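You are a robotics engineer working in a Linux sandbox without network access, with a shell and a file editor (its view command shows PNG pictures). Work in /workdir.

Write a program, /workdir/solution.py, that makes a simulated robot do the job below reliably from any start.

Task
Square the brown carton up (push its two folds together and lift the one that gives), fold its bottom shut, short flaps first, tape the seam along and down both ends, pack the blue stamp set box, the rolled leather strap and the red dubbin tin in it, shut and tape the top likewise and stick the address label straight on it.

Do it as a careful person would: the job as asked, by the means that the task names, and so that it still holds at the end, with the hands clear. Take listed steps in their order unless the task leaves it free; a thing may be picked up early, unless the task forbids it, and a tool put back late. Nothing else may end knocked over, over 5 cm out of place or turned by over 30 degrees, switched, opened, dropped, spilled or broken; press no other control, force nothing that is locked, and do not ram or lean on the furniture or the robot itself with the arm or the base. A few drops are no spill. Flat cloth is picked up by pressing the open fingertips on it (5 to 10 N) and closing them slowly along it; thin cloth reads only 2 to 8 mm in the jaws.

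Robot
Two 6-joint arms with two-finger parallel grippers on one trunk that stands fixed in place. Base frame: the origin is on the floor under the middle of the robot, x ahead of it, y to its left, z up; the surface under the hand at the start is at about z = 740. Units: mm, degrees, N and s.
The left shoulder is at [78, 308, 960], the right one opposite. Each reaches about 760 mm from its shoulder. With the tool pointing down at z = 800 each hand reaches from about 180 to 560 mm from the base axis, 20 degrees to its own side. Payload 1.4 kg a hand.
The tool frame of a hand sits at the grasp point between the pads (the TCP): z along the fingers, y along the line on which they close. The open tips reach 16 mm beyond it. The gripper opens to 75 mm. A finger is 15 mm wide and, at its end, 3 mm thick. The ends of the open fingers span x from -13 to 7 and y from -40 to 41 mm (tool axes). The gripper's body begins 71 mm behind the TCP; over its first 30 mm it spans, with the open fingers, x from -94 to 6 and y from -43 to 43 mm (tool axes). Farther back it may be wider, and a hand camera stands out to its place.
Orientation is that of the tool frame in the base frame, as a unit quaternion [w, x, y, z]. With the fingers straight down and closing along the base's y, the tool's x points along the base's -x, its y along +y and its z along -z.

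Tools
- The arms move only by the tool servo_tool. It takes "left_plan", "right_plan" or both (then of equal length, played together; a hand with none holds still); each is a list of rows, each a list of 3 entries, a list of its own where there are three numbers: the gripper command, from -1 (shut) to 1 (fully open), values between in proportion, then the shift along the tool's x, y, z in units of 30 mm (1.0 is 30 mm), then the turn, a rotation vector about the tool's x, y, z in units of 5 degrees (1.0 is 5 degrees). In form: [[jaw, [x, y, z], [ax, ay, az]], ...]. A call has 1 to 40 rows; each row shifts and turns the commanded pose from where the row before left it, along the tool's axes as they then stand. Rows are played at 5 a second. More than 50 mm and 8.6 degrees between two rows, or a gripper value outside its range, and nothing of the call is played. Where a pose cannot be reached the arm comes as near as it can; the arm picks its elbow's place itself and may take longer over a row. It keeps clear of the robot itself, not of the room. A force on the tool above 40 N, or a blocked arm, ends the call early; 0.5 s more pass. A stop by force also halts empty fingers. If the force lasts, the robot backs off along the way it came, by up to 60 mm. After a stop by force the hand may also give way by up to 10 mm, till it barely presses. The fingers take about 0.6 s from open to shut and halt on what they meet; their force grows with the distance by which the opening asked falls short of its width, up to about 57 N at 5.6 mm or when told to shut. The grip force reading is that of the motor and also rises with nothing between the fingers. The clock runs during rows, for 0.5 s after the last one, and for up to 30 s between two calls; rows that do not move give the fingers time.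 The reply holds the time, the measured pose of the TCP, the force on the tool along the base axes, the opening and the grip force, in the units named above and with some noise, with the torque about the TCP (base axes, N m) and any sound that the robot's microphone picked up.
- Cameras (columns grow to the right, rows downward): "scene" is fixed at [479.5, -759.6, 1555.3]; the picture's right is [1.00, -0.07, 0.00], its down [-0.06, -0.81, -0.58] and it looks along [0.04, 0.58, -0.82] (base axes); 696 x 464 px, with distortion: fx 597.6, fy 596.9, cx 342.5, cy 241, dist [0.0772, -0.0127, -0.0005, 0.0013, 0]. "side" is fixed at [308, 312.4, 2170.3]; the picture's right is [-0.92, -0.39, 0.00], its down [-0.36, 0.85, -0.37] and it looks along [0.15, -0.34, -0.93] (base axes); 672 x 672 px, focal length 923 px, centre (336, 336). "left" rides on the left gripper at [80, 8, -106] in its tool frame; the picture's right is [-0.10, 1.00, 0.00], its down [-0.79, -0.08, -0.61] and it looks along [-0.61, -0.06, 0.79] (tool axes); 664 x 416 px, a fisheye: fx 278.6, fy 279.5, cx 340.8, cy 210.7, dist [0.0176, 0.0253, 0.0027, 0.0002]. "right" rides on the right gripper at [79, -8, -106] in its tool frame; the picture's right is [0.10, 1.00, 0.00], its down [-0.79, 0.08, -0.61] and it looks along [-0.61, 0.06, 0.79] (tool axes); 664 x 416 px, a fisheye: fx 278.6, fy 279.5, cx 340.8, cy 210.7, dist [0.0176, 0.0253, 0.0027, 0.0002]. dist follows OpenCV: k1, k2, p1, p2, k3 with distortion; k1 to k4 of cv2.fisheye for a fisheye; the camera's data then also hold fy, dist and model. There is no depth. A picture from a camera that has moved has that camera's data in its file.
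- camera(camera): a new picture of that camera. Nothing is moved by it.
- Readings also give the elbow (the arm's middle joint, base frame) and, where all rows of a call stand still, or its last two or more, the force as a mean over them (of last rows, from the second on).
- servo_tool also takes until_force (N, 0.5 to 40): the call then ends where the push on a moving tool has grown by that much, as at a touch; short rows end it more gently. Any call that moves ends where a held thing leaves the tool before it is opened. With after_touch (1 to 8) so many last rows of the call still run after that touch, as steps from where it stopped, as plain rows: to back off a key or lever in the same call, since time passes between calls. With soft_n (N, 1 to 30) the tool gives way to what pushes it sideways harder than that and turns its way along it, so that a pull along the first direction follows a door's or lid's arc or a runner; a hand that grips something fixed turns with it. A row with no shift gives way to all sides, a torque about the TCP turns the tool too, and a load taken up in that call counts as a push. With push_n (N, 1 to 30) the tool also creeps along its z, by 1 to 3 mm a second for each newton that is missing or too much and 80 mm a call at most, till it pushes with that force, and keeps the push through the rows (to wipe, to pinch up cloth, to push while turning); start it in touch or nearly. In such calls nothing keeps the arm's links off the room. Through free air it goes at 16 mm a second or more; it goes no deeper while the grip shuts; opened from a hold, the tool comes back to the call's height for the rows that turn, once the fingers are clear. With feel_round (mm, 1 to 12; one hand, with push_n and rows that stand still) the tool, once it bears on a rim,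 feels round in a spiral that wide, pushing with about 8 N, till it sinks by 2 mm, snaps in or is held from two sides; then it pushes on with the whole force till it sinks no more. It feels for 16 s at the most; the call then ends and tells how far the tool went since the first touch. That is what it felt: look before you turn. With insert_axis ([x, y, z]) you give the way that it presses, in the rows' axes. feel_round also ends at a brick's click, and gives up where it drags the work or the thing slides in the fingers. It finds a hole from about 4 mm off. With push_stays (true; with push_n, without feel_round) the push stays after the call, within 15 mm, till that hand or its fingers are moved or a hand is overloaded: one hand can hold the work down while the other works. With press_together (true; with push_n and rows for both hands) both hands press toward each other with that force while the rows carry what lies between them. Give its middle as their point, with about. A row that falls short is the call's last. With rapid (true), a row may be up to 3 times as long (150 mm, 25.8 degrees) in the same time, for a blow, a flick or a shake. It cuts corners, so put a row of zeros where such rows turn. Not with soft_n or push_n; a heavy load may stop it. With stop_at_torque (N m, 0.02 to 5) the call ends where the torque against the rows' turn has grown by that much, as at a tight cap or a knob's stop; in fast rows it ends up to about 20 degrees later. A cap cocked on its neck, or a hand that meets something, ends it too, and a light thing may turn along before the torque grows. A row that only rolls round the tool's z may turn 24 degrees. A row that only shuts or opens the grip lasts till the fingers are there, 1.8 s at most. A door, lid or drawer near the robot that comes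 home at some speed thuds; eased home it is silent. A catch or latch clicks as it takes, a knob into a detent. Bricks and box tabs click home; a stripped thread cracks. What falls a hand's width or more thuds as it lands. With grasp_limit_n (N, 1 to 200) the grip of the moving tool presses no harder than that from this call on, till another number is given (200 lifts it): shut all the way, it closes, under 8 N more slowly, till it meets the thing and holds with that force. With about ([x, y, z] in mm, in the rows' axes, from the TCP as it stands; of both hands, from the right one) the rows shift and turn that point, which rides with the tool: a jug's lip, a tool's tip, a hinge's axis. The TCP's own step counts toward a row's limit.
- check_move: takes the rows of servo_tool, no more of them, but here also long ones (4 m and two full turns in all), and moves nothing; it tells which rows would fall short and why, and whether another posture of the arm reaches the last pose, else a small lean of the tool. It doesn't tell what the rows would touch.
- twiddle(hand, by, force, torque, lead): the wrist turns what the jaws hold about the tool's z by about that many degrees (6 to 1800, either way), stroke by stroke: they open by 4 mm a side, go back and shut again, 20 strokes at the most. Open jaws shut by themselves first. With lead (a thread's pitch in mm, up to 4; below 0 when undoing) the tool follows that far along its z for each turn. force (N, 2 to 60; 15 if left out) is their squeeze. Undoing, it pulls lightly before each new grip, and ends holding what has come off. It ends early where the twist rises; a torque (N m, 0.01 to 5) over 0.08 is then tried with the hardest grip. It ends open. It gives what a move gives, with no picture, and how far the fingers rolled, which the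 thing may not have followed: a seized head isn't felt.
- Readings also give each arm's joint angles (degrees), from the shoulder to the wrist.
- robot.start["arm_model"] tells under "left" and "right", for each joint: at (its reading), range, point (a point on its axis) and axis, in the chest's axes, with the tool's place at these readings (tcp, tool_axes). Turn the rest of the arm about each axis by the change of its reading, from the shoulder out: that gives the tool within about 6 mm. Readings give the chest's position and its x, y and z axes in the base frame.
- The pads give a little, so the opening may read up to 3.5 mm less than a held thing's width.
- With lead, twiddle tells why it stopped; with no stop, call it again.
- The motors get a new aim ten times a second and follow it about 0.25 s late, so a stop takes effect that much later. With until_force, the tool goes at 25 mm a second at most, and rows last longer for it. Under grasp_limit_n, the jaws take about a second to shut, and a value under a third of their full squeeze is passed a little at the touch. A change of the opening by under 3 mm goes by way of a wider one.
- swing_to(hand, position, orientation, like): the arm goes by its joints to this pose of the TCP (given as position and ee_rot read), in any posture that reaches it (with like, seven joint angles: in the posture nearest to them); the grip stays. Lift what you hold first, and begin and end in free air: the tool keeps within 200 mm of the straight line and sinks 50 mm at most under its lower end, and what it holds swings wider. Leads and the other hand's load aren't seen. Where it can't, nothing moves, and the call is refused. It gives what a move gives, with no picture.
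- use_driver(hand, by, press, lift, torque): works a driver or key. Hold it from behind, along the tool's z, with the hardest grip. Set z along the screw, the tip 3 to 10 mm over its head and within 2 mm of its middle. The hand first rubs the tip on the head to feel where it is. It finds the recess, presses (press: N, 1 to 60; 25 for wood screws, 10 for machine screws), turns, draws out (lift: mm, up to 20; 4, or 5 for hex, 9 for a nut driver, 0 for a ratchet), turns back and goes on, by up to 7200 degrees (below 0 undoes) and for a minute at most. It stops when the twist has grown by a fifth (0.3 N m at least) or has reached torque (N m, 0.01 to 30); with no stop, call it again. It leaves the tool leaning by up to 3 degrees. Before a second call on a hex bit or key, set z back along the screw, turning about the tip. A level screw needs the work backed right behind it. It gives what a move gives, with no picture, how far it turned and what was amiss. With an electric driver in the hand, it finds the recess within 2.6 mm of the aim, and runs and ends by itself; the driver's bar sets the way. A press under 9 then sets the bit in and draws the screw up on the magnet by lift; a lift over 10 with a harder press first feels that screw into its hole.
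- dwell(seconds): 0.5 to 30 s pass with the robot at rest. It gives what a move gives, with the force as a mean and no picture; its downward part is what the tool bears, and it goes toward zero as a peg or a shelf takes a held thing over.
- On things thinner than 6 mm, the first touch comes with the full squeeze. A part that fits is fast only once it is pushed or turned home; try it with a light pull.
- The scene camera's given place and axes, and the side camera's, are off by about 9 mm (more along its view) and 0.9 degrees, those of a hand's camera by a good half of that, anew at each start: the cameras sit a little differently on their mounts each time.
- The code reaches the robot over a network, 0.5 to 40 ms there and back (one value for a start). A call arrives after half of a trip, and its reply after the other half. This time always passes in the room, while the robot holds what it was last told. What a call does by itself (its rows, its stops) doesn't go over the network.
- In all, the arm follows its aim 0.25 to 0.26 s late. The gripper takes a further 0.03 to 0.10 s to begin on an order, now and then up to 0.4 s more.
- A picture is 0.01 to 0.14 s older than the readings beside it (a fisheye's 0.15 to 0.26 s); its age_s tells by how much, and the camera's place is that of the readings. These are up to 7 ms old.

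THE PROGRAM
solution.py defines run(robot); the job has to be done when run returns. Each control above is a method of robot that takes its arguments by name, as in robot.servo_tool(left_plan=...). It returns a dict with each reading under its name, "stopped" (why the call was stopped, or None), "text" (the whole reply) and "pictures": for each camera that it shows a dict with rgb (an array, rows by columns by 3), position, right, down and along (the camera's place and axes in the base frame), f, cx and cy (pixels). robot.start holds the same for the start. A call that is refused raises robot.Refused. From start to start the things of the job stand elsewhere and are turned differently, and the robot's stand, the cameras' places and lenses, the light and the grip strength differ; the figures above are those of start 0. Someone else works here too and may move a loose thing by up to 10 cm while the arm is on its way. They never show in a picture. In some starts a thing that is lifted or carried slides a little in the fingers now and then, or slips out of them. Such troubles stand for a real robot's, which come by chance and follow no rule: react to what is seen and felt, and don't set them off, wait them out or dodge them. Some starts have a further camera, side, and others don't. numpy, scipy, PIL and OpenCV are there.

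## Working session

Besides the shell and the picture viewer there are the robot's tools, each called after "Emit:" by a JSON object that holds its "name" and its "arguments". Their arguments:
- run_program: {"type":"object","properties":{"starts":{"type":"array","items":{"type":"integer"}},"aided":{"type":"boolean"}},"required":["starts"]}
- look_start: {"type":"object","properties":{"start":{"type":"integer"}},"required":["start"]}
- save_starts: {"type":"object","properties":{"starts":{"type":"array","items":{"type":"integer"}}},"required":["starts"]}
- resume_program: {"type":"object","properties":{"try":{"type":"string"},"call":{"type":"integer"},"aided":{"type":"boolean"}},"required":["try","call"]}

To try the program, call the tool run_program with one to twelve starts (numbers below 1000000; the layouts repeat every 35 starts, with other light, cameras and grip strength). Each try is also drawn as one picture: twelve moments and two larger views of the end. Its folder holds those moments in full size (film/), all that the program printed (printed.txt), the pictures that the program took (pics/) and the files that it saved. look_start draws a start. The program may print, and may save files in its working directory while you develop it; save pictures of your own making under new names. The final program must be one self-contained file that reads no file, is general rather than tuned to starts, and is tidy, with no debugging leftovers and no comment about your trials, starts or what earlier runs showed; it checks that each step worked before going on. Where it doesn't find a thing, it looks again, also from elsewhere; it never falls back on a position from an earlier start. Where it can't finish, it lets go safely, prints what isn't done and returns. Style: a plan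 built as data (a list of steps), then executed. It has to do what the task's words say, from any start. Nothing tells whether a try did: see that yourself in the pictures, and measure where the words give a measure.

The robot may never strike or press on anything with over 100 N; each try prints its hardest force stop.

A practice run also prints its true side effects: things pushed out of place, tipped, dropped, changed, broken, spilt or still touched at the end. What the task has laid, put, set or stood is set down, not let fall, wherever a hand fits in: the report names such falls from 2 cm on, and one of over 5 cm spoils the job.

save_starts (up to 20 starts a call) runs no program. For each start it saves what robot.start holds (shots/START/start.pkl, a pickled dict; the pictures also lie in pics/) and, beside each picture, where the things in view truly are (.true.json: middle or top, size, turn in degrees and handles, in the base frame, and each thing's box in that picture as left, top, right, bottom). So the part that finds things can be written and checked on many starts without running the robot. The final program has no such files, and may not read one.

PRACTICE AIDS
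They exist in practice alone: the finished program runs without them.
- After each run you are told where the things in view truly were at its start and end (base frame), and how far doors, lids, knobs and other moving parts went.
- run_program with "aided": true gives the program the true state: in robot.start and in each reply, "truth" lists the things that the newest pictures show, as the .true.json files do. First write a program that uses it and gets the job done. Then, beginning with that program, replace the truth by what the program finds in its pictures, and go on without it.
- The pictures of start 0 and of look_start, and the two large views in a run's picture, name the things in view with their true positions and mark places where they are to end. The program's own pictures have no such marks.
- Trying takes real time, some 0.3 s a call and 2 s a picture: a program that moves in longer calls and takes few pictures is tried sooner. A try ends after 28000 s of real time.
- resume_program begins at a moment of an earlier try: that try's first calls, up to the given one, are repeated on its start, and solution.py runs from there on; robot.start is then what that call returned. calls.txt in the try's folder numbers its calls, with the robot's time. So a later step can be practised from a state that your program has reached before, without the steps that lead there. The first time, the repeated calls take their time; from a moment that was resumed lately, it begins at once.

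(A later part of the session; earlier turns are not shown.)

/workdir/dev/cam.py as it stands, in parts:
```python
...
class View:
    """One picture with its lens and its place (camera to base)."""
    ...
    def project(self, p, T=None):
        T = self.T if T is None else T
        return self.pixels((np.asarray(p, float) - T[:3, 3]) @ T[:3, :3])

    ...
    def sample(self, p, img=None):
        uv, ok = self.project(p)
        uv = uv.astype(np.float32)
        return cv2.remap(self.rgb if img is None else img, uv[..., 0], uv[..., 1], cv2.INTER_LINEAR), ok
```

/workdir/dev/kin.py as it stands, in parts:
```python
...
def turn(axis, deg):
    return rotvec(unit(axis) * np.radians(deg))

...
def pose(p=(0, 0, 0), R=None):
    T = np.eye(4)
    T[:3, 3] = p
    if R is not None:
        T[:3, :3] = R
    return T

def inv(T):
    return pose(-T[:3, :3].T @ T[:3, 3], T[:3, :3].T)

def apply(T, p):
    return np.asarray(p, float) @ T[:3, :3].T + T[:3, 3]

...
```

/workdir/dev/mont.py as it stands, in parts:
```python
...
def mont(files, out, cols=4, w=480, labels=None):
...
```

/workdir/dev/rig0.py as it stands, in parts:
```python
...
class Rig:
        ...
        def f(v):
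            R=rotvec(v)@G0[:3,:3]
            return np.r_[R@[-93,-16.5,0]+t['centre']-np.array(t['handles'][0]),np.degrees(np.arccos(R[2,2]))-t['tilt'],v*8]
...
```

```bash
cd /workdir && cat dev/kin.py dev/cam.py dev/build.py dev/dry.py dev/out.sh
```

```text
import numpy as np
from scipy.spatial.transform import Rotation as Rot

def unit(v):
    v = np.asarray(v, float)
    return v / np.linalg.norm(v)

def skew(a):
    return np.array([[0, -a[2], a[1]], [a[2], 0, -a[0]], [-a[1], a[0], 0.0]])

def rotvec(v):
    """Rotation matrix of a rotation vector in radians."""
    t = float(np.sqrt(v[0] * v[0] + v[1] * v[1] + v[2] * v[2]))
    if t < 1e-12:
        return np.eye(3)
    k = skew(np.asarray(v) / t)
    return np.eye(3) + np.sin(t) * k + (1 - np.cos(t)) * k @ k

def turn(axis, deg):
    return rotvec(unit(axis) * np.radians(deg))

def logrot(R):
    v = np.array([R[2, 1] - R[1, 2], R[0, 2] - R[2, 0], R[1, 0] - R[0, 1]]) / 2
    s, c = np.linalg.norm(v), (np.trace(R) - 1) / 2
    if c < -0.99:
        return Rot.from_matrix(R).as_rotvec()
    return v if s < 1e-9 else v * np.arctan2(s, c) / s

def pose(p=(0, 0, 0), R=None):
    T = np.eye(4)
    T[:3, 3] = p
    if R is not None:
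        T[:3, :3] = R
    return T

def inv(T):
    return pose(-T[:3, :3].T @ T[:3, 3], T[:3, :3].T)

def apply(T, p):
    return np.asarray(p, float) @ T[:3, :3].T + T[:3, 3]

def axes(z, x=None, y=None):
    """Tool axes with the fingers along z, and x (or y) as near as can be to the one given."""
    z = unit(z)
    y = unit(np.cross(z, x)) if y is None else unit(np.asarray(y, float) - np.dot(y, z) * z)
    return np.column_stack([np.cross(y, z), y, z])

def blend(A, B, t):
    return pose(A[:3, 3] + t * (B[:3, 3] - A[:3, 3]), A[:3, :3] @ rotvec(t * logrot(A[:3, :3].T @ B[:3, :3])))

def gap(A, B):
    return np.linalg.norm(A[:3, 3] - B[:3, 3]), np.degrees(np.linalg.norm(logrot(A[:3, :3].T @ B[:3, :3])))

X, Y, Z = np.eye(3)
JOINTS = [0, 1, 3, 4, 5, 6]

class Chain:
    NEUTRAL = np.array([0, 0, 90, 0, 90, 0.0])

    def __init__(self, model, chest):
        self.at = np.array(model['at'])[JOINTS]
        self.range = np.array(model['range'])[JOINTS]
        self.point = apply(chest, np.array(model['point'])[JOINTS])
        self.axis = np.array([unit(chest[:3, :3] @ model['axis'][j]) for j in JOINTS])
        u, _, vt = np.linalg.svd(np.array(model['tool_axes']).T)
        self.tool = chest @ pose(model['tcp'], u @ vt)
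        self.k = np.array([skew(a) for a in self.axis])
        self.kk = self.k @ self.k
        T, p, a = self.frames(self.NEUTRAL)
        self.base = np.r_[p[0, :2], p[1, 2]]
        self.offset, self.link = p[1, 0] - p[0, 0], p[4, 0] - p[3, 0]
        self.upper, self.fore = np.linalg.norm(p[2] - p[1]), np.linalg.norm(p[3] - p[2])
        self.crank = np.arctan2(p[3, 2] - p[2, 2], p[3, 0] - p[2, 0])
        self.wrist = apply(inv(T), [p[4, 0], p[5, 1], p[5, 2]])
        self.sign = np.sign([a[0, 2], a[1, 1], a[2, 1], a[3, 1], a[4, 2], a[5, 0]])

    def frames(self, q):
        t = np.radians(q - self.at)[:, None, None]
        Rs = np.eye(3) + np.sin(t) * self.k + (1 - np.cos(t)) * self.kk
        R, p = np.eye(3), np.zeros(3)
        pts, axs = np.empty((6, 3)), np.empty((6, 3))
        for j in range(6):
            pts[j], axs[j] = R @ self.point[j] + p, R @ self.axis[j]
            R = R @ Rs[j]
            p = pts[j] - R @ self.point[j]
        return pose(p, R) @ self.tool, pts, axs

    def fk(self, q):
        return self.frames(q)[0]

    def solve(self, T):
        """Joint angles, degrees of slack to the nearest limit, and elbow and wrist points, for tool poses."""
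        T = np.asarray(T)
        R = T[..., :3, :3]
        wrist = T[..., :3, 3] + R @ self.wrist
        w = wrist - self.base
        az = np.arctan2(w[..., 1], w[..., 0])
        out = np.stack([np.cos(az), np.sin(az), 0 * az], -1)
        side = np.stack([-np.sin(az), np.cos(az), 0 * az], -1)
        s = np.einsum('...i,...ij->...j', side, R)
        pitch = np.arctan2(-R[..., 2, 2], (out * R[..., 2]).sum(-1))
        r = np.hypot(w[..., 0], w[..., 1]) - self.link * np.cos(pitch) - self.offset
        h = w[..., 2] + self.link * np.sin(pitch)
        a, b = self.upper, self.fore
        c = (r * r + h * h - a * a - b * b) / (2 * a * b)
        bend = np.arccos(np.clip(c, -1, 1))
        lift = np.arctan2(r, h) - np.arctan2(b * np.sin(bend), a + b * np.cos(bend))
        q = np.degrees(np.stack([az, lift, bend + self.crank - np.pi / 2, pitch - lift - bend - self.crank + np.pi / 2,
                                 np.arcsin(np.clip(s[..., 2], -1, 1)), np.arctan2(s[..., 0], s[..., 1])], -1))
        q = q * self.sign + self.NEUTRAL
        slack = np.minimum(q - self.range[:, 0], self.range[:, 1] - q).min(-1)
        slack = np.minimum(slack, (a + b - np.hypot(r, h)) * 0.7)
        elbow = self.base + out * (self.offset + a * np.sin(lift))[..., None] + Z * (a * np.cos(lift))[..., None]
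        knuckle = self.base + out * (self.offset + r)[..., None] + Z * h[..., None]
        return q, slack, np.stack([elbow, knuckle, wrist], -2)

    def ik(self, T, q=None, **kw):
        q, slack, _ = self.solve(T)
        return q, (0 if slack > 0 else 2 - slack)
import cv2
from kin import *

class View:
    """One picture with its lens and its place (camera to base)."""
    def __init__(self, d, name=''):
        self.name = name
        self.rgb = np.ascontiguousarray(d['rgb'])
        u, _, vt = np.linalg.svd(np.column_stack([d['right'], d['down'], d['along']]))
        self.given = pose(d['position'], u @ vt)
        self.T = self.given.copy()
        self.f = np.array([d['f'], d.get('fy', d['f'])], float)
        self.c = np.array([d['cx'], d['cy']], float)
        self.fish = d.get('model') == 'fisheye'
        self.dist = np.array(d.get('dist', np.zeros(5)), float)

    def pixels(self, q):
        if self.fish:
            r = np.hypot(q[..., 0], q[..., 1]) + 1e-9
            t = np.arctan2(r, q[..., 2])
            t2, k = t * t, self.dist
            s = t * (1 + t2 * (k[0] + t2 * (k[1] + t2 * (k[2] + t2 * k[3])))) / r
            x, y, ok = q[..., 0] * s, q[..., 1] * s, t < 1.1
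        else:
            z = np.maximum(q[..., 2], 1.0)
            x, y = q[..., 0] / z, q[..., 1] / z
            r2 = x * x + y * y
            k1, k2, p1, p2, k3 = self.dist
            s = 1 + r2 * (k1 + r2 * (k2 + r2 * k3))
            x, y = x * s + 2 * p1 * x * y + p2 * (r2 + 2 * x * x), y * s + p1 * (r2 + 2 * y * y) + 2 * p2 * x * y
            ok = r2 < 1
        uv = np.stack([x, y], -1) * self.f + self.c
        h, w = self.rgb.shape[:2]
        return uv, ok & (uv[..., 0] > 1) & (uv[..., 0] < w - 2) & (uv[..., 1] > 1) & (uv[..., 1] < h - 2)

    def project(self, p, T=None):
        T = self.T if T is None else T
        return self.pixels((np.asarray(p, float) - T[:3, 3]) @ T[:3, :3])

    def rays(self, uv):
        K = np.array([[self.f[0], 0, self.c[0]], [0, self.f[1], self.c[1]], [0, 0, 1]])
        uv = np.asarray(uv, float).reshape(-1, 1, 2)
        xy = (cv2.fisheye.undistortPoints if self.fish else cv2.undistortPoints)(uv, K, self.dist)[:, 0]
        d = np.c_[xy, np.ones(len(xy))]
        return d / np.linalg.norm(d, axis=1, keepdims=True)

    def on_level(self, uv, z, T=None):
        T = self.T if T is None else T
        d = self.rays(uv) @ T[:3, :3].T
        return T[:3, 3] + d * ((z - T[2, 3]) / d[:, 2])[:, None]

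    def sample(self, p, img=None):
        uv, ok = self.project(p)
        uv = uv.astype(np.float32)
        return cv2.remap(self.rgb if img is None else img, uv[..., 0], uv[..., 1], cv2.INTER_LINEAR), ok
import sys,re,pickle,base64,glob,zlib
out=[]; state=None
for f in sys.argv[1:]:
    if ':' in f:
        r,n=f.split(':'); d=glob.glob(f'/workdir/runs/{int(r):03d}_*')[0]
        state=pickle.load(open(d+'/states.pkl','rb'))[int(n)]; print(d); continue
    t=open(f'/workdir/dev/{f}.py').read()
    out.append(re.sub(r'^from \w+ import \*\n','',t,flags=re.M))
if state is not None: out.append('import base64,zlib\nSTATE=pickle.loads(zlib.decompress(base64.b64decode(%r)))\n'%base64.b64encode(zlib.compress(pickle.dumps(state))))
open('/workdir/solution.py','w').write('\n'.join(out))
# dry run of solution.py on a kinematic stand-in: only tells reach problems and crashes
import sys,pickle,json,glob,os,io,contextlib
sys.path.insert(0,'/workdir')
from kin import *
import solution as S
st=int(sys.argv[1])
class Fake:
    class Refused(Exception): pass
    def __init__(s):
        d=pickle.load(open(f'/workdir/shots/{st}/start.pkl','rb')); T={}
        for f in glob.glob(f'/workdir/shots/{st}/pics/*.true.json'):
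            for t in json.load(open(f))['things']: T[t['name']]=t
        for f in glob.glob(f'/workdir/runs/*_start{st}/states.pkl')[:6]:
            for x in pickle.load(open(f,'rb')).values():
                for k,t in x.get('truth',{}).items(): T.setdefault(k,t)
        d['truth']=list(T.values()); s.d=d
        s.c={h:Chain(d['arm_model'][h],pose(d['chest position'],np.array(d['chest axes']).T)) for h in('left','right')}
        s.T={h:c.tool for h,c in s.c.items()}; s.q={h:c.at for h,c in s.c.items()}
        if getattr(S,'STATE',None):
            s.T=dict(S.STATE['cmd']); d['truth']=list(S.STATE['truth'].values())
            for h in s.T: s.q[h]=s.c[h].ik(s.T[h],s.q[h],iters=100)[0]
        s.start=s.out()
    def out(s):
        d=dict(s.d)
        for h,T in s.T.items():
            x,y,z,w=Rot.from_matrix(T[:3,:3]).as_quat()
            d[h+'_position']=T[:3,3].tolist(); d[h+'_ee_rot']=[w,x,y,z]; d[h+'_joint angles']=np.insert(s.q[h],2,0).tolist()
        return d
    def servo_tool(s,**k):
        for h in s.T:
            for j,p,r in k.get(h+'_plan',[]):
                s.T[h]=s.T[h]@pose(np.array(p)*30,rotvec(np.radians(r)*5)); s.q[h]=s.c[h].ik(s.T[h],s.q[h])[0]
        return s.out()
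    def dwell(s,**k): return s.out()
    def camera(s,**k): return s.out()
os.makedirs('/tmp/dry',exist_ok=True); os.chdir('/tmp/dry')
b=io.StringIO()
with contextlib.redirect_stdout(b): S.run(Fake())
t=b.getvalue()+open('out.txt').read()
if len(sys.argv)>2: print(t)
elif 'Traceback' in t: print('\n'.join(l for l in t[max(0,t.index("Traceback")-60):].split('\n') if '~' not in l and 'File' not in l))
else: print('dry ok')
cd /workdir; date +%T; d=$(ls -d runs/* | tail -1); echo $d; cut -c1-${W:-260} $d/out.txt | grep -E "${G:-.}"; [ -n "$1" ] && python3 dev/show.py - "$@"
```

View /workdir/start0/pics/000_scene.png

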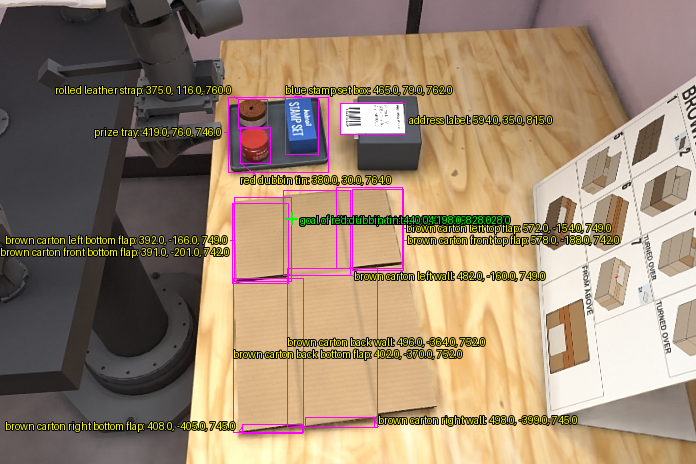

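```bash
cd /workdir && ls v start0 start0/pics pics | head -80 && cat dev/e14.py dev/e15.py dev/e16.py && python3 -c "
import json
d=json.load(open('shots/1/pics/000_side.true.json'))
for t in d['things']: print(t)
print({k:v for k,v in d.items() if k!='things'})
"
```

```text
pics:

start0:
pics

start0/pics:
000_left.json
000_left.png
000_right.json
000_right.png
000_scene.json
000_scene.png
000_side.json
000_side.png

v:
a.png
b.png
from rig0 import *
def exp(g):
    G=pose([474,-454,769],turn(Z,11)); N=pose([-62,-15,0],DOWN); Q=dict(quiet=True)
    B=pose([435,-55,929],turn(Z,-4))
    g.swing(right=pose([350,-300,1000],O(0,30)),jaw={'right':1,'left':1})
    g.move(right=up(G@N,70),left=B@tip([0,50,65],O(-90,45)),settle=1,**Q)
    g.move(right=G@N,settle=1,step=15,**Q); g.move(jaw={'right':-1},rows=4,**Q)
    G2=pose([400,-500,769],turn(Z,60))@pose([62,15,0])
    g.move(right=[up(G@N,30),up(G2@N,30),up(G2@N,3)],step=10,**Q); g.move(jaw={'right':1},rows=4,**Q)
    g.move(right=up(G2@N,70),**Q); g.look('side')
    G2=frame(g.truth['red tape gun']); F=pose([-38,-15,0],DOWN@turn(Z,180))
    g.move(right=[up(G2@N@pose(R=turn(Z,90)),70),up(G2@F,70)],settle=1,**Q)
    g.move(right=G2@F,settle=2,step=15,**Q); g.move(jaw={'right':-1},rows=4,**Q)
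    g.load['right']=np.r_[4.2,apply(inv(F),[15,0,0])]
    g.move(right=up(G2@F,200),step=15,**Q)
    F=pose([-38,-15,0],turn(Y,-2.5)@DOWN@turn(Z,180)); g.mem['F']=F
    g.move(left=B@tip([0,50,0],O(-90,45)),step=6,push={'left':-12*Z}); g.look('side')
    c=g.truth['brown carton']; B=pose([*c['centre'][:2],929],turn(Z,c['yaw']+90))@pose([87,-2,0]); g.mem['B']=B
    W=B@pose([0,-124,0],turn(Z,90)); R=lambda s,z,l:W@lean(s,z,l)@F
    P=lambda a,b:{'right':np.r_[W[:3,:3]@[a,0,b],apply(inv(F),ROLLER)]}
    g.move(right=R(-80,0,-20),**Q)
    g.move(right=R(-25,-50,-20),settle=2); g.look('side','scene'); g.mark('ready')
    g.move(right=R(-12,-50,-20),step=4,push=P(4,0)); g.look('scene')
    for z in (-30,-10,0): g.move(right=R(-12,z,-20),step=4)
    g.look('scene')
    g.move(right=R(-9,9,-10),step=4,push=P(3,-3)); g.move(right=R(0,12,0),step=4,push=P(0,-5))
    for s in (20,40,70): g.move(right=R(s,12,10),step=4)
    g.look('scene','side'); g.mark('laid')
from rig0 import *
def exp(g):
    Q=dict(quiet=True); B=g.mem['B']
    W=B@pose([0,-124,0],turn(Z,90)); R=lambda s,z,l:W@lean(s,z,l)@g.mem['F']
    P=lambda a,b:{'right':np.r_[W[:3,:3]@[a,0,b],apply(inv(g.mem['F']),ROLLER)]}
    def see(fix=False):
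        g.look('scene'); G=g.gun(); D=inv(W)@G
        print('   roller',I(apply(D,ROLLER)),'axis',I(D[[0,2],2]*57),'lean',round(np.degrees(np.arctan2(-D[0,0],-D[2,0]))))
        if fix: g.mem['F']=inv(G)@g.read('right')
    see(True)
    for l in (-25,-55):
        g.move(right=R(-25,-50,l),settle=2,**Q); see(True)
        g.move(right=R(-20,-50,l),settle=1,**Q)
        g.move(right=R(-12,-50,l),step=4,push=P(6,0)); see()
        g.move(right=R(-12,-10,l),step=4); see()
        g.move(right=R(-30,40,l),step=6,push=P(0,0)); 
        g.move(right=R(-10,60,0),step=15,**Q); see(); g.mark()
    g.move(right=R(15,28,0),settle=2,**Q); see(True)
    g.move(right=R(15,12,0),step=4,push=P(0,-6)); see()
    g.move(right=R(70,12,0),step=4); see()
    g.move(right=R(80,60,0),step=6,push=P(0,0)); see(); g.mark()
from rig0 import *
def exp(g):
    Q=dict(quiet=True); B=g.mem['B']
    W=B@pose([0,-124,0],turn(Z,90)); R=lambda s,z,l:W@lean(s,z,l)@g.mem['F']
    P=lambda a,b:{'right':np.r_[W[:3,:3]@[a,0,b],apply(inv(g.mem['F']),ROLLER)]}
    def see(fix=False):
        g.look('scene'); G=g.gun(); D=inv(W)@G
        print('   roller',I(apply(D,ROLLER)),'axis',I(D[[0,2],2]*57),'lean',round(np.degrees(np.arctan2(-D[0,0],-D[2,0]))))
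        if fix: g.mem['F']=inv(G)@g.read('right')
    g.move(right=R(25,32,0),settle=2,**Q); see(True)
    g.move(right=R(25,12,0),step=4,push=P(0,-6)); see()
    g.move(right=R(80,12,0),step=4); see()
    g.move(right=R(90,60,0),step=6,push=P(0,0)); see(); g.mark()
{'name': 'brown carton', 'centre': [424.0, -41.0, 742.0], 'size': [240.0, 101.0, 4.0], 'yaw': -84.0, 'tilt': 0, 'foot_top_z': [740.0, 743.0], 'box': [264, 351, 382, 478]}
{'name': 'blue stamp set box', 'centre': [429.0, 225.0, 762.0], 'size': [110.0, 50.0, 36.0], 'yaw': -90.0, 'tilt': 0, 'foot_top_z': [744.0, 780.0], 'box': [175, 485, 255, 569]}
{'name': 'brown carton inside', 'top': [380.0, -46.0, 828.0], 'size': [228.0, 158.0], 'yaw': -84.0}
{'name': 'rolled leather strap', 'centre': [341.0, 268.0, 760.0], 'size': [52.0, 52.0, 32.0], 'yaw': -90.0, 'tilt': 0, 'foot_top_z': [744.0, 776.0], 'box': [221, 572, 261, 614]}
{'name': 'red dubbin tin', 'centre': [341.0, 182.0, 764.0], 'size': [51.0, 51.0, 40.0], 'yaw': -90.0, 'tilt': 0, 'foot_top_z': [744.0, 784.0], 'box': [262, 525, 299, 563]}
{'name': 'address label', 'centre': [537.0, 193.0, 815.0], 'size': [76.0, 114.0, 0.0], 'yaw': -89.0, 'tilt': 0, 'foot_top_z': [814.0, 816.0], 'box': [121, 411, 217, 503]}
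{'name': 'brown carton left bottom flap', 'centre': [331.0, -15.0, 749.0], 'handles': [[300.0, -46.0, 750.0]], 'moves': 'turns', 'axis': [0.1, -0.99, 0.03], 'pivot': [374.0, -11.0, 749.0], 'now': 0.0, 'shut_open': [90.0, 0.0], 'box': [319, 386, 426, 508]}
{'name': 'brown carton front bottom flap', 'centre': [331.0, -51.0, 742.0], 'handles': [[293.0, -15.0, 742.0]], 'moves': 'turns', 'axis': [-0.1, 1.0, 0.0], 'pivot': [374.0, -46.0, 742.0], 'now': 0.0, 'shut_open': [90.0, 0.0], 'box': [321, 386, 428, 509]}
{'name': 'brown carton back bottom flap', 'centre': [348.0, -220.0, 752.0], 'handles': [[317.0, -262.0, 752.0]], 'moves': 'turns', 'axis': [0.1, -1.0, 0.0], 'pivot': [391.0, -216.0, 752.0], 'now': 0.0, 'shut_open': [90.0, 0.0], 'box': [427, 286, 452, 403]}
{'name': 'brown carton left wall', 'centre': [421.0, -7.0, 749.0], 'moves': 'turns', 'axis': [-1.0, -0.1, 0.0], 'pivot': [429.0, -91.0, 750.0], 'now': 2.0, 'shut_open': [90.0, 0.0], 'box': [266, 351, 380, 476]}
{'name': 'brown carton right bottom flap', 'centre': [355.0, -254.0, 745.0], 'handles': [[318.0, -231.0, 744.0]], 'moves': 'turns', 'axis': [-0.1, 0.99, -0.03], 'pivot': [398.0, -250.0, 745.0], 'now': -0.0, 'shut_open': [90.0, 0.0]}
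{'name': 'brown carton back wall', 'centre': [441.0, -211.0, 752.0], 'moves': 'turns', 'axis': [-1.0, -0.1, 0.0], 'pivot': [453.0, -330.0, 750.0], 'now': 178.0, 'shut_open': [90.0, 0.0], 'box': [328, 234, 464, 386]}
{'name': 'brown carton right wall', 'centre': [445.0, -246.0, 745.0], 'moves': 'turns', 'axis': [-1.0, -0.1, 0.0], 'pivot': [436.0, -161.0, 743.0], 'now': 2.0, 'shut_open': [90.0, 0.0]}
{'name': 'brown carton left top flap', 'centre': [510.0, 2.0, 749.0], 'handles': [[545.0, 6.0, 749.0]], 'moves': 'turns', 'axis': [-0.1, 0.99, -0.03], 'pivot': [468.0, -2.0, 749.0], 'now': 0.0, 'shut_open': [90.0, 0.0], 'box': [222, 323, 329, 439]}
{'name': 'brown carton front top flap', 'centre': [518.0, -32.0, 742.0], 'handles': [[552.0, -29.0, 742.0]], 'moves': 'turns', 'axis': [0.1, -1.0, 0.0], 'pivot': [475.0, -36.0, 742.0], 'now': 0.0, 'shut_open': [90.0, 0.0], 'box': [221, 320, 328, 436]}
{'name': 'brown carton back top flap', 'centre': [535.0, -201.0, 752.0], 'handles': [[569.0, -198.0, 752.0]], 'moves': 'turns', 'axis': [-0.1, 1.0, 0.0], 'pivot': [492.0, -206.0, 752.0], 'now': 0.0, 'shut_open': [90.0, 0.0], 'box': [285, 209, 409, 348]}
{'time_s': 0.0}
```

```bash
cd /workdir && ls runs/026_start1 runs/026_start1/* | head -70; cat runs/026_start1/out.txt; cat dev/e4.py dev/e2.py dev/e3.py dev/e8.py dev/e12.py dev/e13.py
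```

```text
runs/026_start1/calls.txt
runs/026_start1/film.png
runs/026_start1/log.pkl
runs/026_start1/out.txt
runs/026_start1/printed.txt
runs/026_start1/solution.py
runs/026_start1/states.pkl
runs/026_start1/track.pkl

runs/026_start1:
calls.txt
film
film.png
log.pkl
out.txt
pics
printed.txt
solution.py
states.pkl
track.pkl

runs/026_start1/film:
00_406s.png
01_406s.png
02_423s.png
03_423s.png
04_425s.png
05_425s.png
06_428s.png
07_428s.png
08_430s.png
09_430s.png
10_431s.png
11_431s.png

runs/026_start1/pics:
295_scene.json
295_scene.png
297_scene.json
297_scene.png
299_scene.json
299_scene.png
301_scene.json
301_scene.png
  LOOK 247 ton 349,-48,876 y-93 t90 babf=86 batf=1 baw=91 fbf=90 ftf=0 lbf=99 ltf=0 lw=88 rbf=97 gun 417,-208,1108 y-174 t88
   roller 25,-2,34 axis 1,0 lean 0
248 r 427,-192,1115 e -2,-3,-6 -1,1,-1 F -3,0,5 w 22
  LOOK 249 ton 351,-49,876 y-93 t90 batf=2 fbf=90 ftf=-1 gun 413,-210,1083 y-152 t87
   roller 17,5,5 axis 1,1 lean 1
250 r 431,-138,1116 e -1,-4,-5 -3,1,-1 F -1,-2,2 w 22
  LOOK 251 batf=2 ftf=-1 gun 417,-159,1084 y-143 t87
   roller 68,3,6 axis 1,1 lean 3
252 r 433,-122,1175 e 1,3,6 1,-1,0 F 0,-1,-5 w 22
  LOOK 253 batf=2 ftf=-1 gun 421,-139,1140 y167 t88
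   roller 96,-5,66 axis 0,-1 lean -1
MARK  254
from rig0 import *
def frame(t): return pose(t['centre'],turn(Z,t['yaw']))
def aim(p,d,dist,hand='right',up=Z):
    # tool pose whose camera looks along d at p from dist
    s=1 if hand=='left' else -1
    u,_,vt=np.linalg.svd(np.column_stack([[-0.1*s,1,0],[-.79,-.08*s,-.61],[-.61,-.06*s,.79]])); M=pose([80,8*s,-106],u@vt)
    return pose(np.array(p)-dist*unit(d),axes(d,y=up))@inv(M)
def exp(g):
    G=pose([474,-454,769],turn(Z,11))
    head=apply(G,[135,-40,0])
    g.move(right=pose(head+[-40,0,70],O(-18,25))); g.look('right')
    g.move(right=pose(head+[15,-30,50],O(-18,35))); g.look('right')
    N=pose([-45,-15,0],DOWN); up=lambda T,z:pose([0,0,z])@T
    g.move(right=up(G@N,70),settle=1); g.look('right')
    g.move(right=up(G@N,0),settle=2,step=15); g.look('right')
    g.move(jaw={'right':-1},rows=4); g.look('right')
    g.move(right=up(G@N,40),step=10); g.look('right','side')
    G2=pose([400,-500,769],turn(Z,60))@pose([45,15,0])
    g.move(right=up(G2@N,40)); g.look('right','side')
    g.move(right=up(G2@N,4),step=8)
    g.move(jaw={'right':1},rows=4)
    g.move(right=up(G2@N,70)); g.look('side')
    G2=frame(g.truth['red tape gun']); F=pose([-45,-15,0],DOWN@turn(Z,180))
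    g.move(right=[up(G2@N@pose(R=turn(Z,a)),70) for a in (90,179)],settle=1)
    g.move(right=up(G2@F,0),settle=2,step=15); g.look('right')
    g.move(jaw={'right':-1},rows=4); g.look('right')
    g.move(right=up(G2@F,60),step=10); g.look('right','side')
    g.mark('held')
from rig0 import *
def exp(g):
    c=g.truth['brown carton']
    # frame: x away from robot, y left, origin at the middle of the front wall on the table
    C=pose([*c['centre'][:2],740],turn(Z,c['yaw']+90)); g.mem['C']=C
    RL=turn(X,-28)@O(0,15); RR=turn(X,20)@O(0,20)
    L=lambda y,z:C@tip([0,y,z],RL); R=lambda y,z:C@tip([0,y,z],RR)
    g.move(left=L(135,120),right=R(-305,120),jaw={'left':-1,'right':-1})
    g.move(left=L(133,20),right=R(-303,20),settle=2)
    g.look('left','right','scene','side')
    g.move(left=L(133,4),right=R(-303,3),step=5)
    g.move(left=L(118,3),right=R(-288,3),step=5)
    g.move(left=L(105,3),right=R(-275,3),step=5)
    g.look('left','right','scene','side')
    g.mark('pressed')
    for a in [6,12,20,30,45,60,75,90]:
        t=np.radians(a); pre=15 if a<40 else 5
        g.move(right=R(-120-170*np.cos(t)+pre,170*np.sin(t)-min(a,60)*.2),step=6)
        g.look('scene','side')
    g.mark('up')
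    g.move(right=R(-220,150),step=6)
    g.look('scene','side')
    g.robot.dwell(seconds=10); g.n+=1
    g.look('scene','side')
from rig0 import *
def exp(g):
    c=g.truth['brown carton']
    C=pose([*c['centre'][:2],740],turn(Z,c['yaw']+90))
    RL=turn(X,-28)@O(0,15); RR=turn(X,20)@O(0,20)
    L=lambda y,z:C@tip([0,y,z],RL); R=lambda y,z:C@tip([0,y,z],RR)
    arc=lambda a,r=150,o=5:R(-120-r*np.cos(np.radians(a))-o*np.sin(np.radians(a)),r*np.sin(np.radians(a))-o*np.cos(np.radians(a)))
    g.move(left=L(122,8),right=arc(88),step=8)
    C=pose([430,-170,740],turn(Z,c['yaw']+90))
    g.move(left=L(122,8),right=arc(88),step=8)
    g.look('side')
    RL=turn(X,-65)@O(0,15)
    g.move(left=L(122,8))
    g.look('side')
    for top in [110,125,140,155,170]:
        if top>125:
            g.move(right=[arc(a) for a in range(50,126,15)],step=12)
            g.look('side')
            g.move(left=[L(230,50),L(330,140)])
            g.move(right=[arc(a) for a in range(125,top+1,15)],step=12)
        else: g.move(right=[arc(a) for a in range(95 if top==110 else 50,top+1,15)],step=12)
        g.look('side')
        g.move(right=[arc(a) for a in range(top,34,-15)],step=12)
        g.look('side')
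        g.mark()
        c=g.truth['brown carton']
        C=pose([*c['centre'][:2],740],turn(Z,c['yaw']+90))
        if 125<top<170: g.move(left=[L(200,40),L(122,8)])
    g.wait(20); g.look('side')
from rig0 import *
def exp(g):
    c=g.truth['brown carton']
    B0=pose([*c['centre'][:2],826],turn(Z,c['yaw']+90))
    B=lambda a,z,y=-60:pose([440,y,z],turn(Y,a))
    path=[B0,B(0,836),B(20,872),B(45,905),B(70,908),B(90,890),B(90,877)]
    S={'left':1,'right':-1}
    def H(h,b,k,f,d=0):
        z=[np.sin(np.radians(b)),-S[h]*np.cos(np.radians(b)),0]
        return tip([0,S[h]*(120+d),10],turn(Y,f)@axes(z,y=k*Z))
    par={}
    for h in HANDS:
        r=sorted([(int(g.margin(h,[P@H(h,b,k,f) for P in path])),b,k,f) for b in range(10,61,10) for k in (1,-1) for f in range(0,61,10)])[::-1]
        print(h,r[:5]); par[h]=r[0][1:]
    at=lambda P,d=0:{h:P@H(h,*par[h],d) for h in HANDS}
    g.move(**{h:up(g.des[h],80) for h in HANDS},jaw={'left':1,'right':1},quiet=True)
    g.move(**at(up(B0,60),50),quiet=True)
    g.move(**at(B0,20),settle=2)
    g.move(**at(B0,3),step=5)
    P=lambda n:{h:-S[h]*n*Y for h in HANDS}
    g.move(push=P(5)); g.look('side')
    for p in path[1:]:
        g.move(**at(p,3),step=10,deg=4); g.look('scene')
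    g.move(push=P(0)); g.move(**at(p,40),step=8); g.look('scene','side'); g.mark()
from rig0 import *
def exp(g):
    S={'left':1,'right':-1}
    B=pose([442,-58,923],turn(Z,5))
    def H(a,r=60,o=4):
        t=np.radians(a); p=np.interp(a,[0,90,150,175],[55,35,15,0])
        return {h:B@tip([-13*S[h],S[h]*(122-r*np.sin(t)+o*np.cos(t)),r*np.cos(t)+o*np.sin(t)],O(-80 if h=='left' else 70,p)) for h in HANDS}
    for h in HANDS: print([int(g.margin(h,[H(a)[h]])) for a in range(130,180,5)])
    def arc(a,b,**k):
        P=[H(x) for x in np.linspace(a,b,7)]
        g.move(**{h:[p[h] for p in P] for h in HANDS},step=8,quiet=b<a,**k)
    arc(50,165,push={h:[0,3*S[h],-1] for h in HANDS}); g.wait(3); g.look('side')
    arc(165,50,push={h:[0,0,0] for h in HANDS}); g.look('side'); g.mark()
    c=g.truth['brown carton']; B=pose([*c['centre'][:2],927],turn(Z,c['yaw']+90))@pose([87,0,0])
    def L(x,z): return {h:B@tip([S[h]*x,S[h]*8,z],O(-75,52) if h=='left' else O(55,45)) for h in HANDS}
    g.move(**{h:up(g.des[h],70) for h in HANDS},quiet=True)
    g.move(**L(112,105),quiet=True)
    g.move(**L(108,62),settle=1)
    for x,z,fx,fz in ((80,62,3,0),(60,59,4,1),(45,52,4,2),(35,40,3,3),(28,20,1,4),(28,3,0,5)):
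        g.move(**L(x,z),step=6,push={h:[-S[h]*fx,0,-fz] for h in HANDS}); g.look('side')
    g.mark('down'); g.wait(20)
    g.move(**L(45,80),step=8,push={h:[0,0,0] for h in HANDS}); g.look('side','scene'); g.mark()
from rig0 import *
def exp(g):
    S={'left':1,'right':-1}
    c=g.truth['brown carton']; B=pose([*c['centre'][:2],927],turn(Z,c['yaw']+90))@pose([87,0,0])
    def L(x,z): return {h:B@tip([S[h]*x,S[h]*8,z],O(-72,62) if h=='left' else O(50,55)) for h in HANDS}
    g.move(**{h:up(g.des[h],70) for h in HANDS},quiet=True)
    g.move(**L(108,98),quiet=True)
    g.move(**L(108,62),settle=1)
    for x,z,fx,fz in ((80,62,3,0),(60,59,4,1),(45,52,4,2),(35,40,3,3),(28,20,1,4),(28,3,0,5)):
        g.move(**L(x,z),step=6,push={h:[-S[h]*fx,0,-fz] for h in HANDS}); g.look('side')
    g.mark('down'); g.wait(20)
    g.move(**L(45,80),step=8,push={h:[0,0,0] for h in HANDS}); g.look('side','scene'); g.mark()
```

```bash
cd /workdir && ls runs/011_start1/pics runs/012_start1/pics runs/003_start6/pics runs/005_start6/pics runs/007_start0/pics | grep -v json | tr '\n' ' '; cat dev/mont.py dev/show.py dev/crop.py dev/sc.py; python3 dev/mont.py v/a.png 6 230 $(for i in $(seq 0 34); do echo shots/$i/pics/000_scene.png; done)
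```

```text
runs/003_start6/pics: 000_left.png 000_right.png 000_scene.png 000_side.png 002_right.png 007_right.png 008_scene.png 009_side.png  runs/005_start6/pics: 000_left.png 000_right.png 000_scene.png 000_side.png 002_scene.png 003_side.png 004_left.png 005_right.png 007_right.png 008_side.png 010_right.png 011_side.png 013_right.png 014_side.png 017_right.png 018_side.png 020_right.png 021_side.png 023_right.png 024_side.png 026_right.png 027_side.png 030_right.png 031_side.png 033_right.png 034_side.png 036_right.png 037_side.png 040_right.png 041_side.png 043_right.png 044_side.png 047_right.png 048_side.png 050_right.png 051_side.png 053_right.png 054_side.png 057_right.png 058_side.png 060_right.png 061_side.png 064_right.png 065_side.png 067_right.png 068_side.png 071_right.png 072_side.png 074_right.png 075_side.png 077_right.png 078_side.png 082_left.png 083_side.png 085_left.png 086_side.png 089_left.png 090_side.png 092_left.png 093_side.png 095_left.png 096_side.png 099_left.png 100_side.png 102_left.png 103_side.png 106_left.png 107_side.png 110_left.png 111_side.png 113_left.png 114_side.png 115_right.png 118_side.png 120_side.png 122_side.png 128_right.png 132_right.png 137_right.png 139_right.png 141_right.png 145_right.png  runs/007_start0/pics: 000_left.png 000_right.png 000_scene.png 000_side.png  runs/011_start1/pics: 000_left.png 000_right.png 000_scene.png 000_side.png  runs/012_start1/pics: 000_left.png 000_right.png 000_scene.png 000_side.png 004_right.png 007_right.png 012_right.png 017_right.png 021_right.png 024_right.png 025_side.png 029_right.png 030_side.png 035_side.png 043_right.png 047_right.png 050_right.png 051_side.png import sys, cv2, numpy as np
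def mont(files, out, cols=4, w=480, labels=None):
    ims=[]
    for i,f in enumerate(files):
        im=cv2.imread(f) if isinstance(f,str) else f
        h=int(im.shape[0]*w/im.shape[1]); im=cv2.resize(im,(w,h),interpolation=cv2.INTER_AREA if w<im.shape[1] else cv2.INTER_CUBIC)
        if labels: cv2.putText(im,str(labels[i]),(4,16),0,0.55,(0,255,255),2)
        ims.append(im)
    H=max(i.shape[0] for i in ims)
    ims=[np.pad(i,((0,H-i.shape[0]),(0,0),(0,0))) for i in ims]
    while len(ims)%cols: ims.append(np.zeros_like(ims[0]))
    cv2.imwrite(out,np.vstack([np.hstack(ims[r:r+cols]) for r in range(0,len(ims),cols)]))
if __name__=='__main__':
    out,cols,w=sys.argv[1],int(sys.argv[2]),int(sys.argv[3]); fs=sys.argv[4:]
    mont(fs,out,cols,w,['/'.join(f.split('/')[-3:]).replace('pics/','').replace('.png','') for f in fs])
import pickle,sys,glob,cv2,os
from mont import mont
# show.py run cams cols width [from to]
d=sorted(glob.glob('/workdir/runs/*'))[-1] if sys.argv[1]=='-' else glob.glob(f'/workdir/runs/{int(sys.argv[1]):03d}_*')[0]
if os.path.exists('/workdir/v/a.png'): os.remove('/workdir/v/a.png')
L=pickle.load(open(d+'/log.pkl','rb'))
a,b=(int(sys.argv[5]),int(sys.argv[6])) if len(sys.argv)>5 else (0,1e9)
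L=[l for l in L if l['cam'] in sys.argv[2].split(',') and a<=l['n']<=b]
mont([l['pic']['rgb'][:,:,::-1].copy() for l in L],'/workdir/v/a.png',int(sys.argv[3]),int(sys.argv[4]),[l['n'] for l in L])
# crop.py run cols width n:x0,y0,x1,y1 ...
import pickle,sys,glob,cv2,os
from mont import mont
d=sorted(glob.glob('/workdir/runs/*'))[-1] if sys.argv[1]=='-' else glob.glob(f'/workdir/runs/{int(sys.argv[1]):03d}_*')[0]
L={l['n']:l for l in pickle.load(open(d+'/log.pkl','rb'))}
ims=[];ns=[]
for a in sys.argv[4:]:
    n,_,b=a.partition(':'); im=L[int(n)]['pic']['rgb'][:,:,::-1]
    if b: x0,y0,x1,y1=map(int,b.split(',')); im=im[y0:y1,x0:x1]
    ims.append(im.copy()); ns.append(n)
mont(ims,'/workdir/v/a.png',int(sys.argv[2]),int(sys.argv[3]),ns)
# sc.py cam box cols width [run]: the same crop of all pictures of one camera
import pickle,sys,glob
from mont import mont
d=sorted(glob.glob('/workdir/runs/*'))[-1] if len(sys.argv)<6 else glob.glob(f'/workdir/runs/{int(sys.argv[5]):03d}_*')[0]
L=[l for l in pickle.load(open(d+'/log.pkl','rb')) if l['cam']==sys.argv[1]]
x0,y0,x1,y1=map(int,sys.argv[2].split(','))
mont([l['pic']['rgb'][y0:y1,x0:x1,::-1].copy() for l in L],'/workdir/v/a.png',int(sys.argv[3]),int(sys.argv[4]),[l['n'] for l in L])
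```

View /workdir/v/a.png

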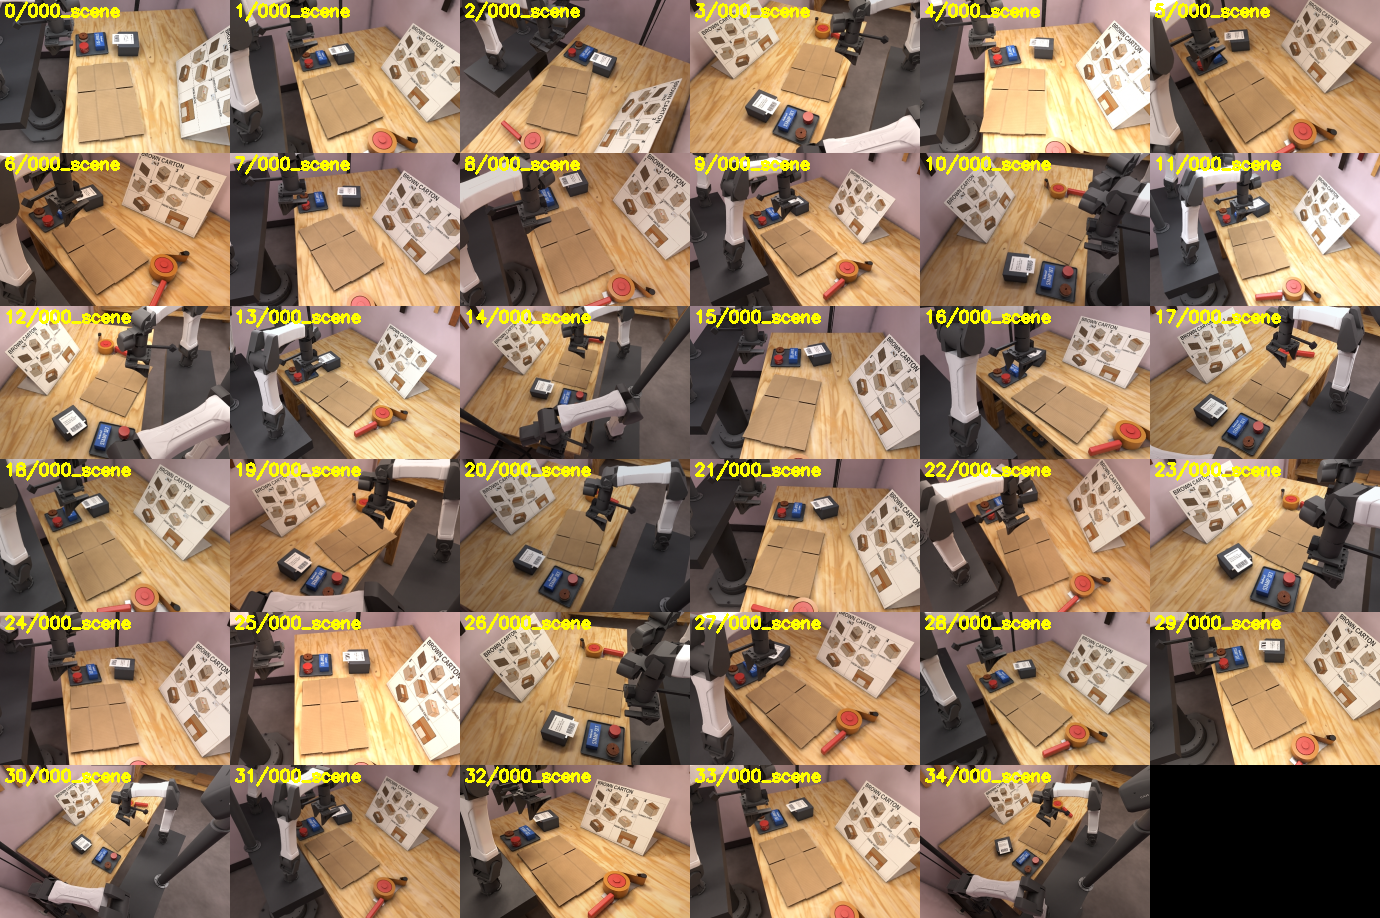

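```bash
cd /workdir && python3 dev/mont.py v/a.png 2 664 runs/012_start1/pics/004_right.png runs/012_start1/pics/007_right.png; python3 dev/mont.py v/b.png 3 440 runs/005_start6/pics/{128,132,137,139,141,145}_right.png
```

```text
(no output)
```

View /workdir/v/a.png

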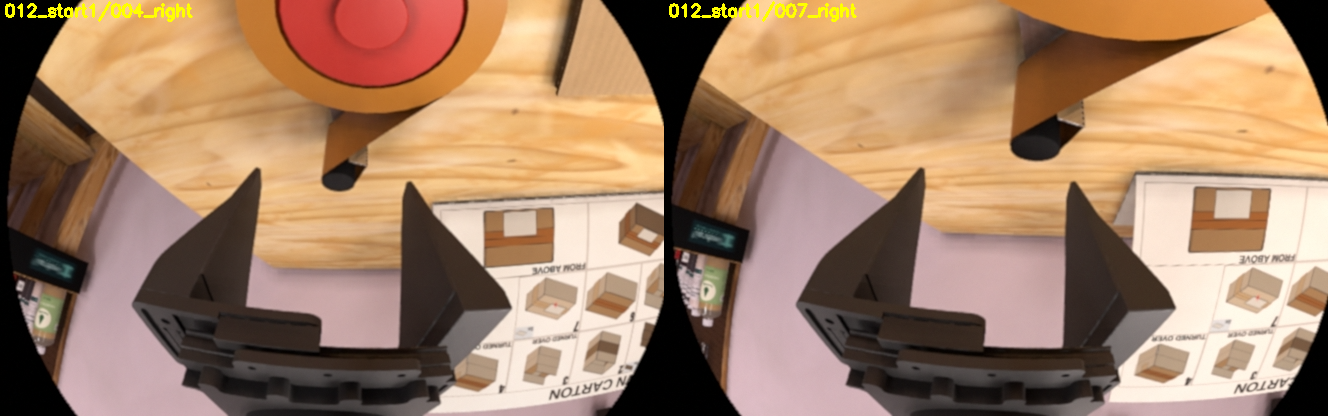

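```bash
cd /workdir && cat > dev/gv.py <<'E'
import pickle,json,glob,cv2,numpy as np
from cam import *
from mont import mont
# average the gun's top view over many starts (rectified at a given level)
acc={}
for st in sorted(glob.glob('shots/*')):
    d=pickle.load(open(st+'/start.pkl','rb'))
    for c in ('side',):
        if c not in d['pictures']: continue
        T={t['name']:t for t in json.load(open(f'{st}/pics/000_{c}.true.json'))['things']}
        if 'red tape gun' not in T: continue
        t=T['red tape gun']; v=View(d['pictures'][c]); G=pose(t['centre'],turn(Z,t['yaw']))
        x,y=np.meshgrid(np.arange(-60,200,.6),np.arange(100,-110,-.6))
        im,ok=v.sample(apply(G,np.stack([x,y,0*x+10],-1)))
        e=apply(inv(G),v.T[:3,3])
        if ok.mean()>.9: acc[st.split('/')[1]+' '+str(np.round(e[:2]).astype(int))]=im[:,:,::-1].copy()
print(len(acc)); print(t)
k=list(acc)[:12]
mont([acc[i] for i in k],'v/a.png',4,340,k)
E
python3 dev/gv.py
```

```text
1
{'name': 'red tape gun', 'centre': [489.0, -616.0, 769.0], 'size': [307.0, 125.0, 58.0], 'yaw': 23.0, 'tilt': 0, 'foot_top_z': [740.0, 798.0], 'handles': [[410.0, -669.0, 769.0]], 'box': [576, 289, 649, 445]}
```

View /workdir/v/a.png

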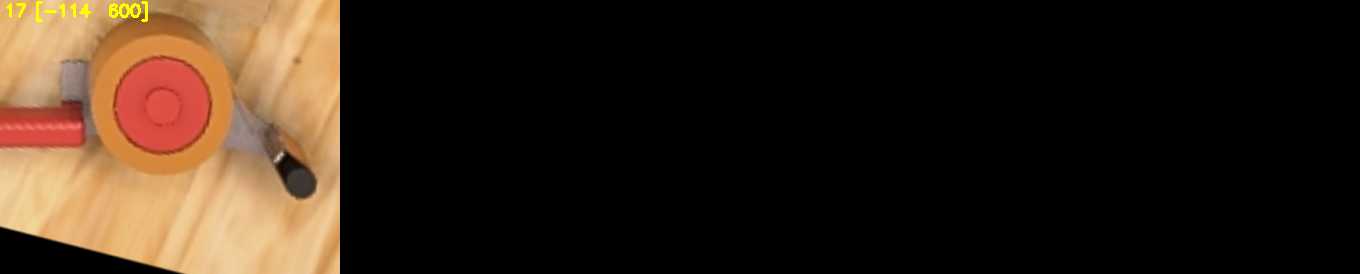

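```bash
cd /workdir && cat > dev/gv.py <<'E'
import pickle,json,glob,cv2,numpy as np
from cam import *
from mont import mont
acc=[]
for st in sorted(glob.glob('shots/*')):
    d=pickle.load(open(st+'/start.pkl','rb'))
    for c in d['pictures']:
        T={t['name']:t for t in json.load(open(f'{st}/pics/000_{c}.true.json'))['things']}
        if 'red tape gun' not in T: continue
        t=T['red tape gun']; v=View(d['pictures'][c]); G=pose(t['centre'],turn(Z,t['yaw']))
        p=apply(G,[115,-30,0]); uv,ok=v.project(p)
        D=np.linalg.norm(p-v.T[:3,3]); r=int(70*v.f[0]/D); u,w=uv.astype(int)
        if not ok or u<r or w<r or u+r>v.rgb.shape[1] or w+r>v.rgb.shape[0]: continue
        acc.append((r,st.split('/')[1]+c,v.rgb[w-r:w+r,u-r:u+r,::-1].copy()))
acc.sort(key=lambda a:-a[0]); print([(a[0],a[1]) for a in acc[:12]])
mont([a[2] for a in acc[:8]],'v/a.png',4,330,[a[1] for a in acc[:8]])
E
python3 dev/gv.py; python3 - <<'E'
import cv2
a=cv2.imread('/workdir/runs/012_start1/pics/007_right.png')[0:180,300:580]
b=cv2.imread('/workdir/runs/012_start1/pics/004_right.png')[80:200,290:477]
cv2.imwrite('/workdir/v/b.png',cv2.hconcat([cv2.resize(x,(660,424),interpolation=cv2.INTER_CUBIC) for x in (a,b)]))
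E
```

```text
[(32, '17right'), (32, '17side'), (30, '17scene'), (17, '17left')]
```

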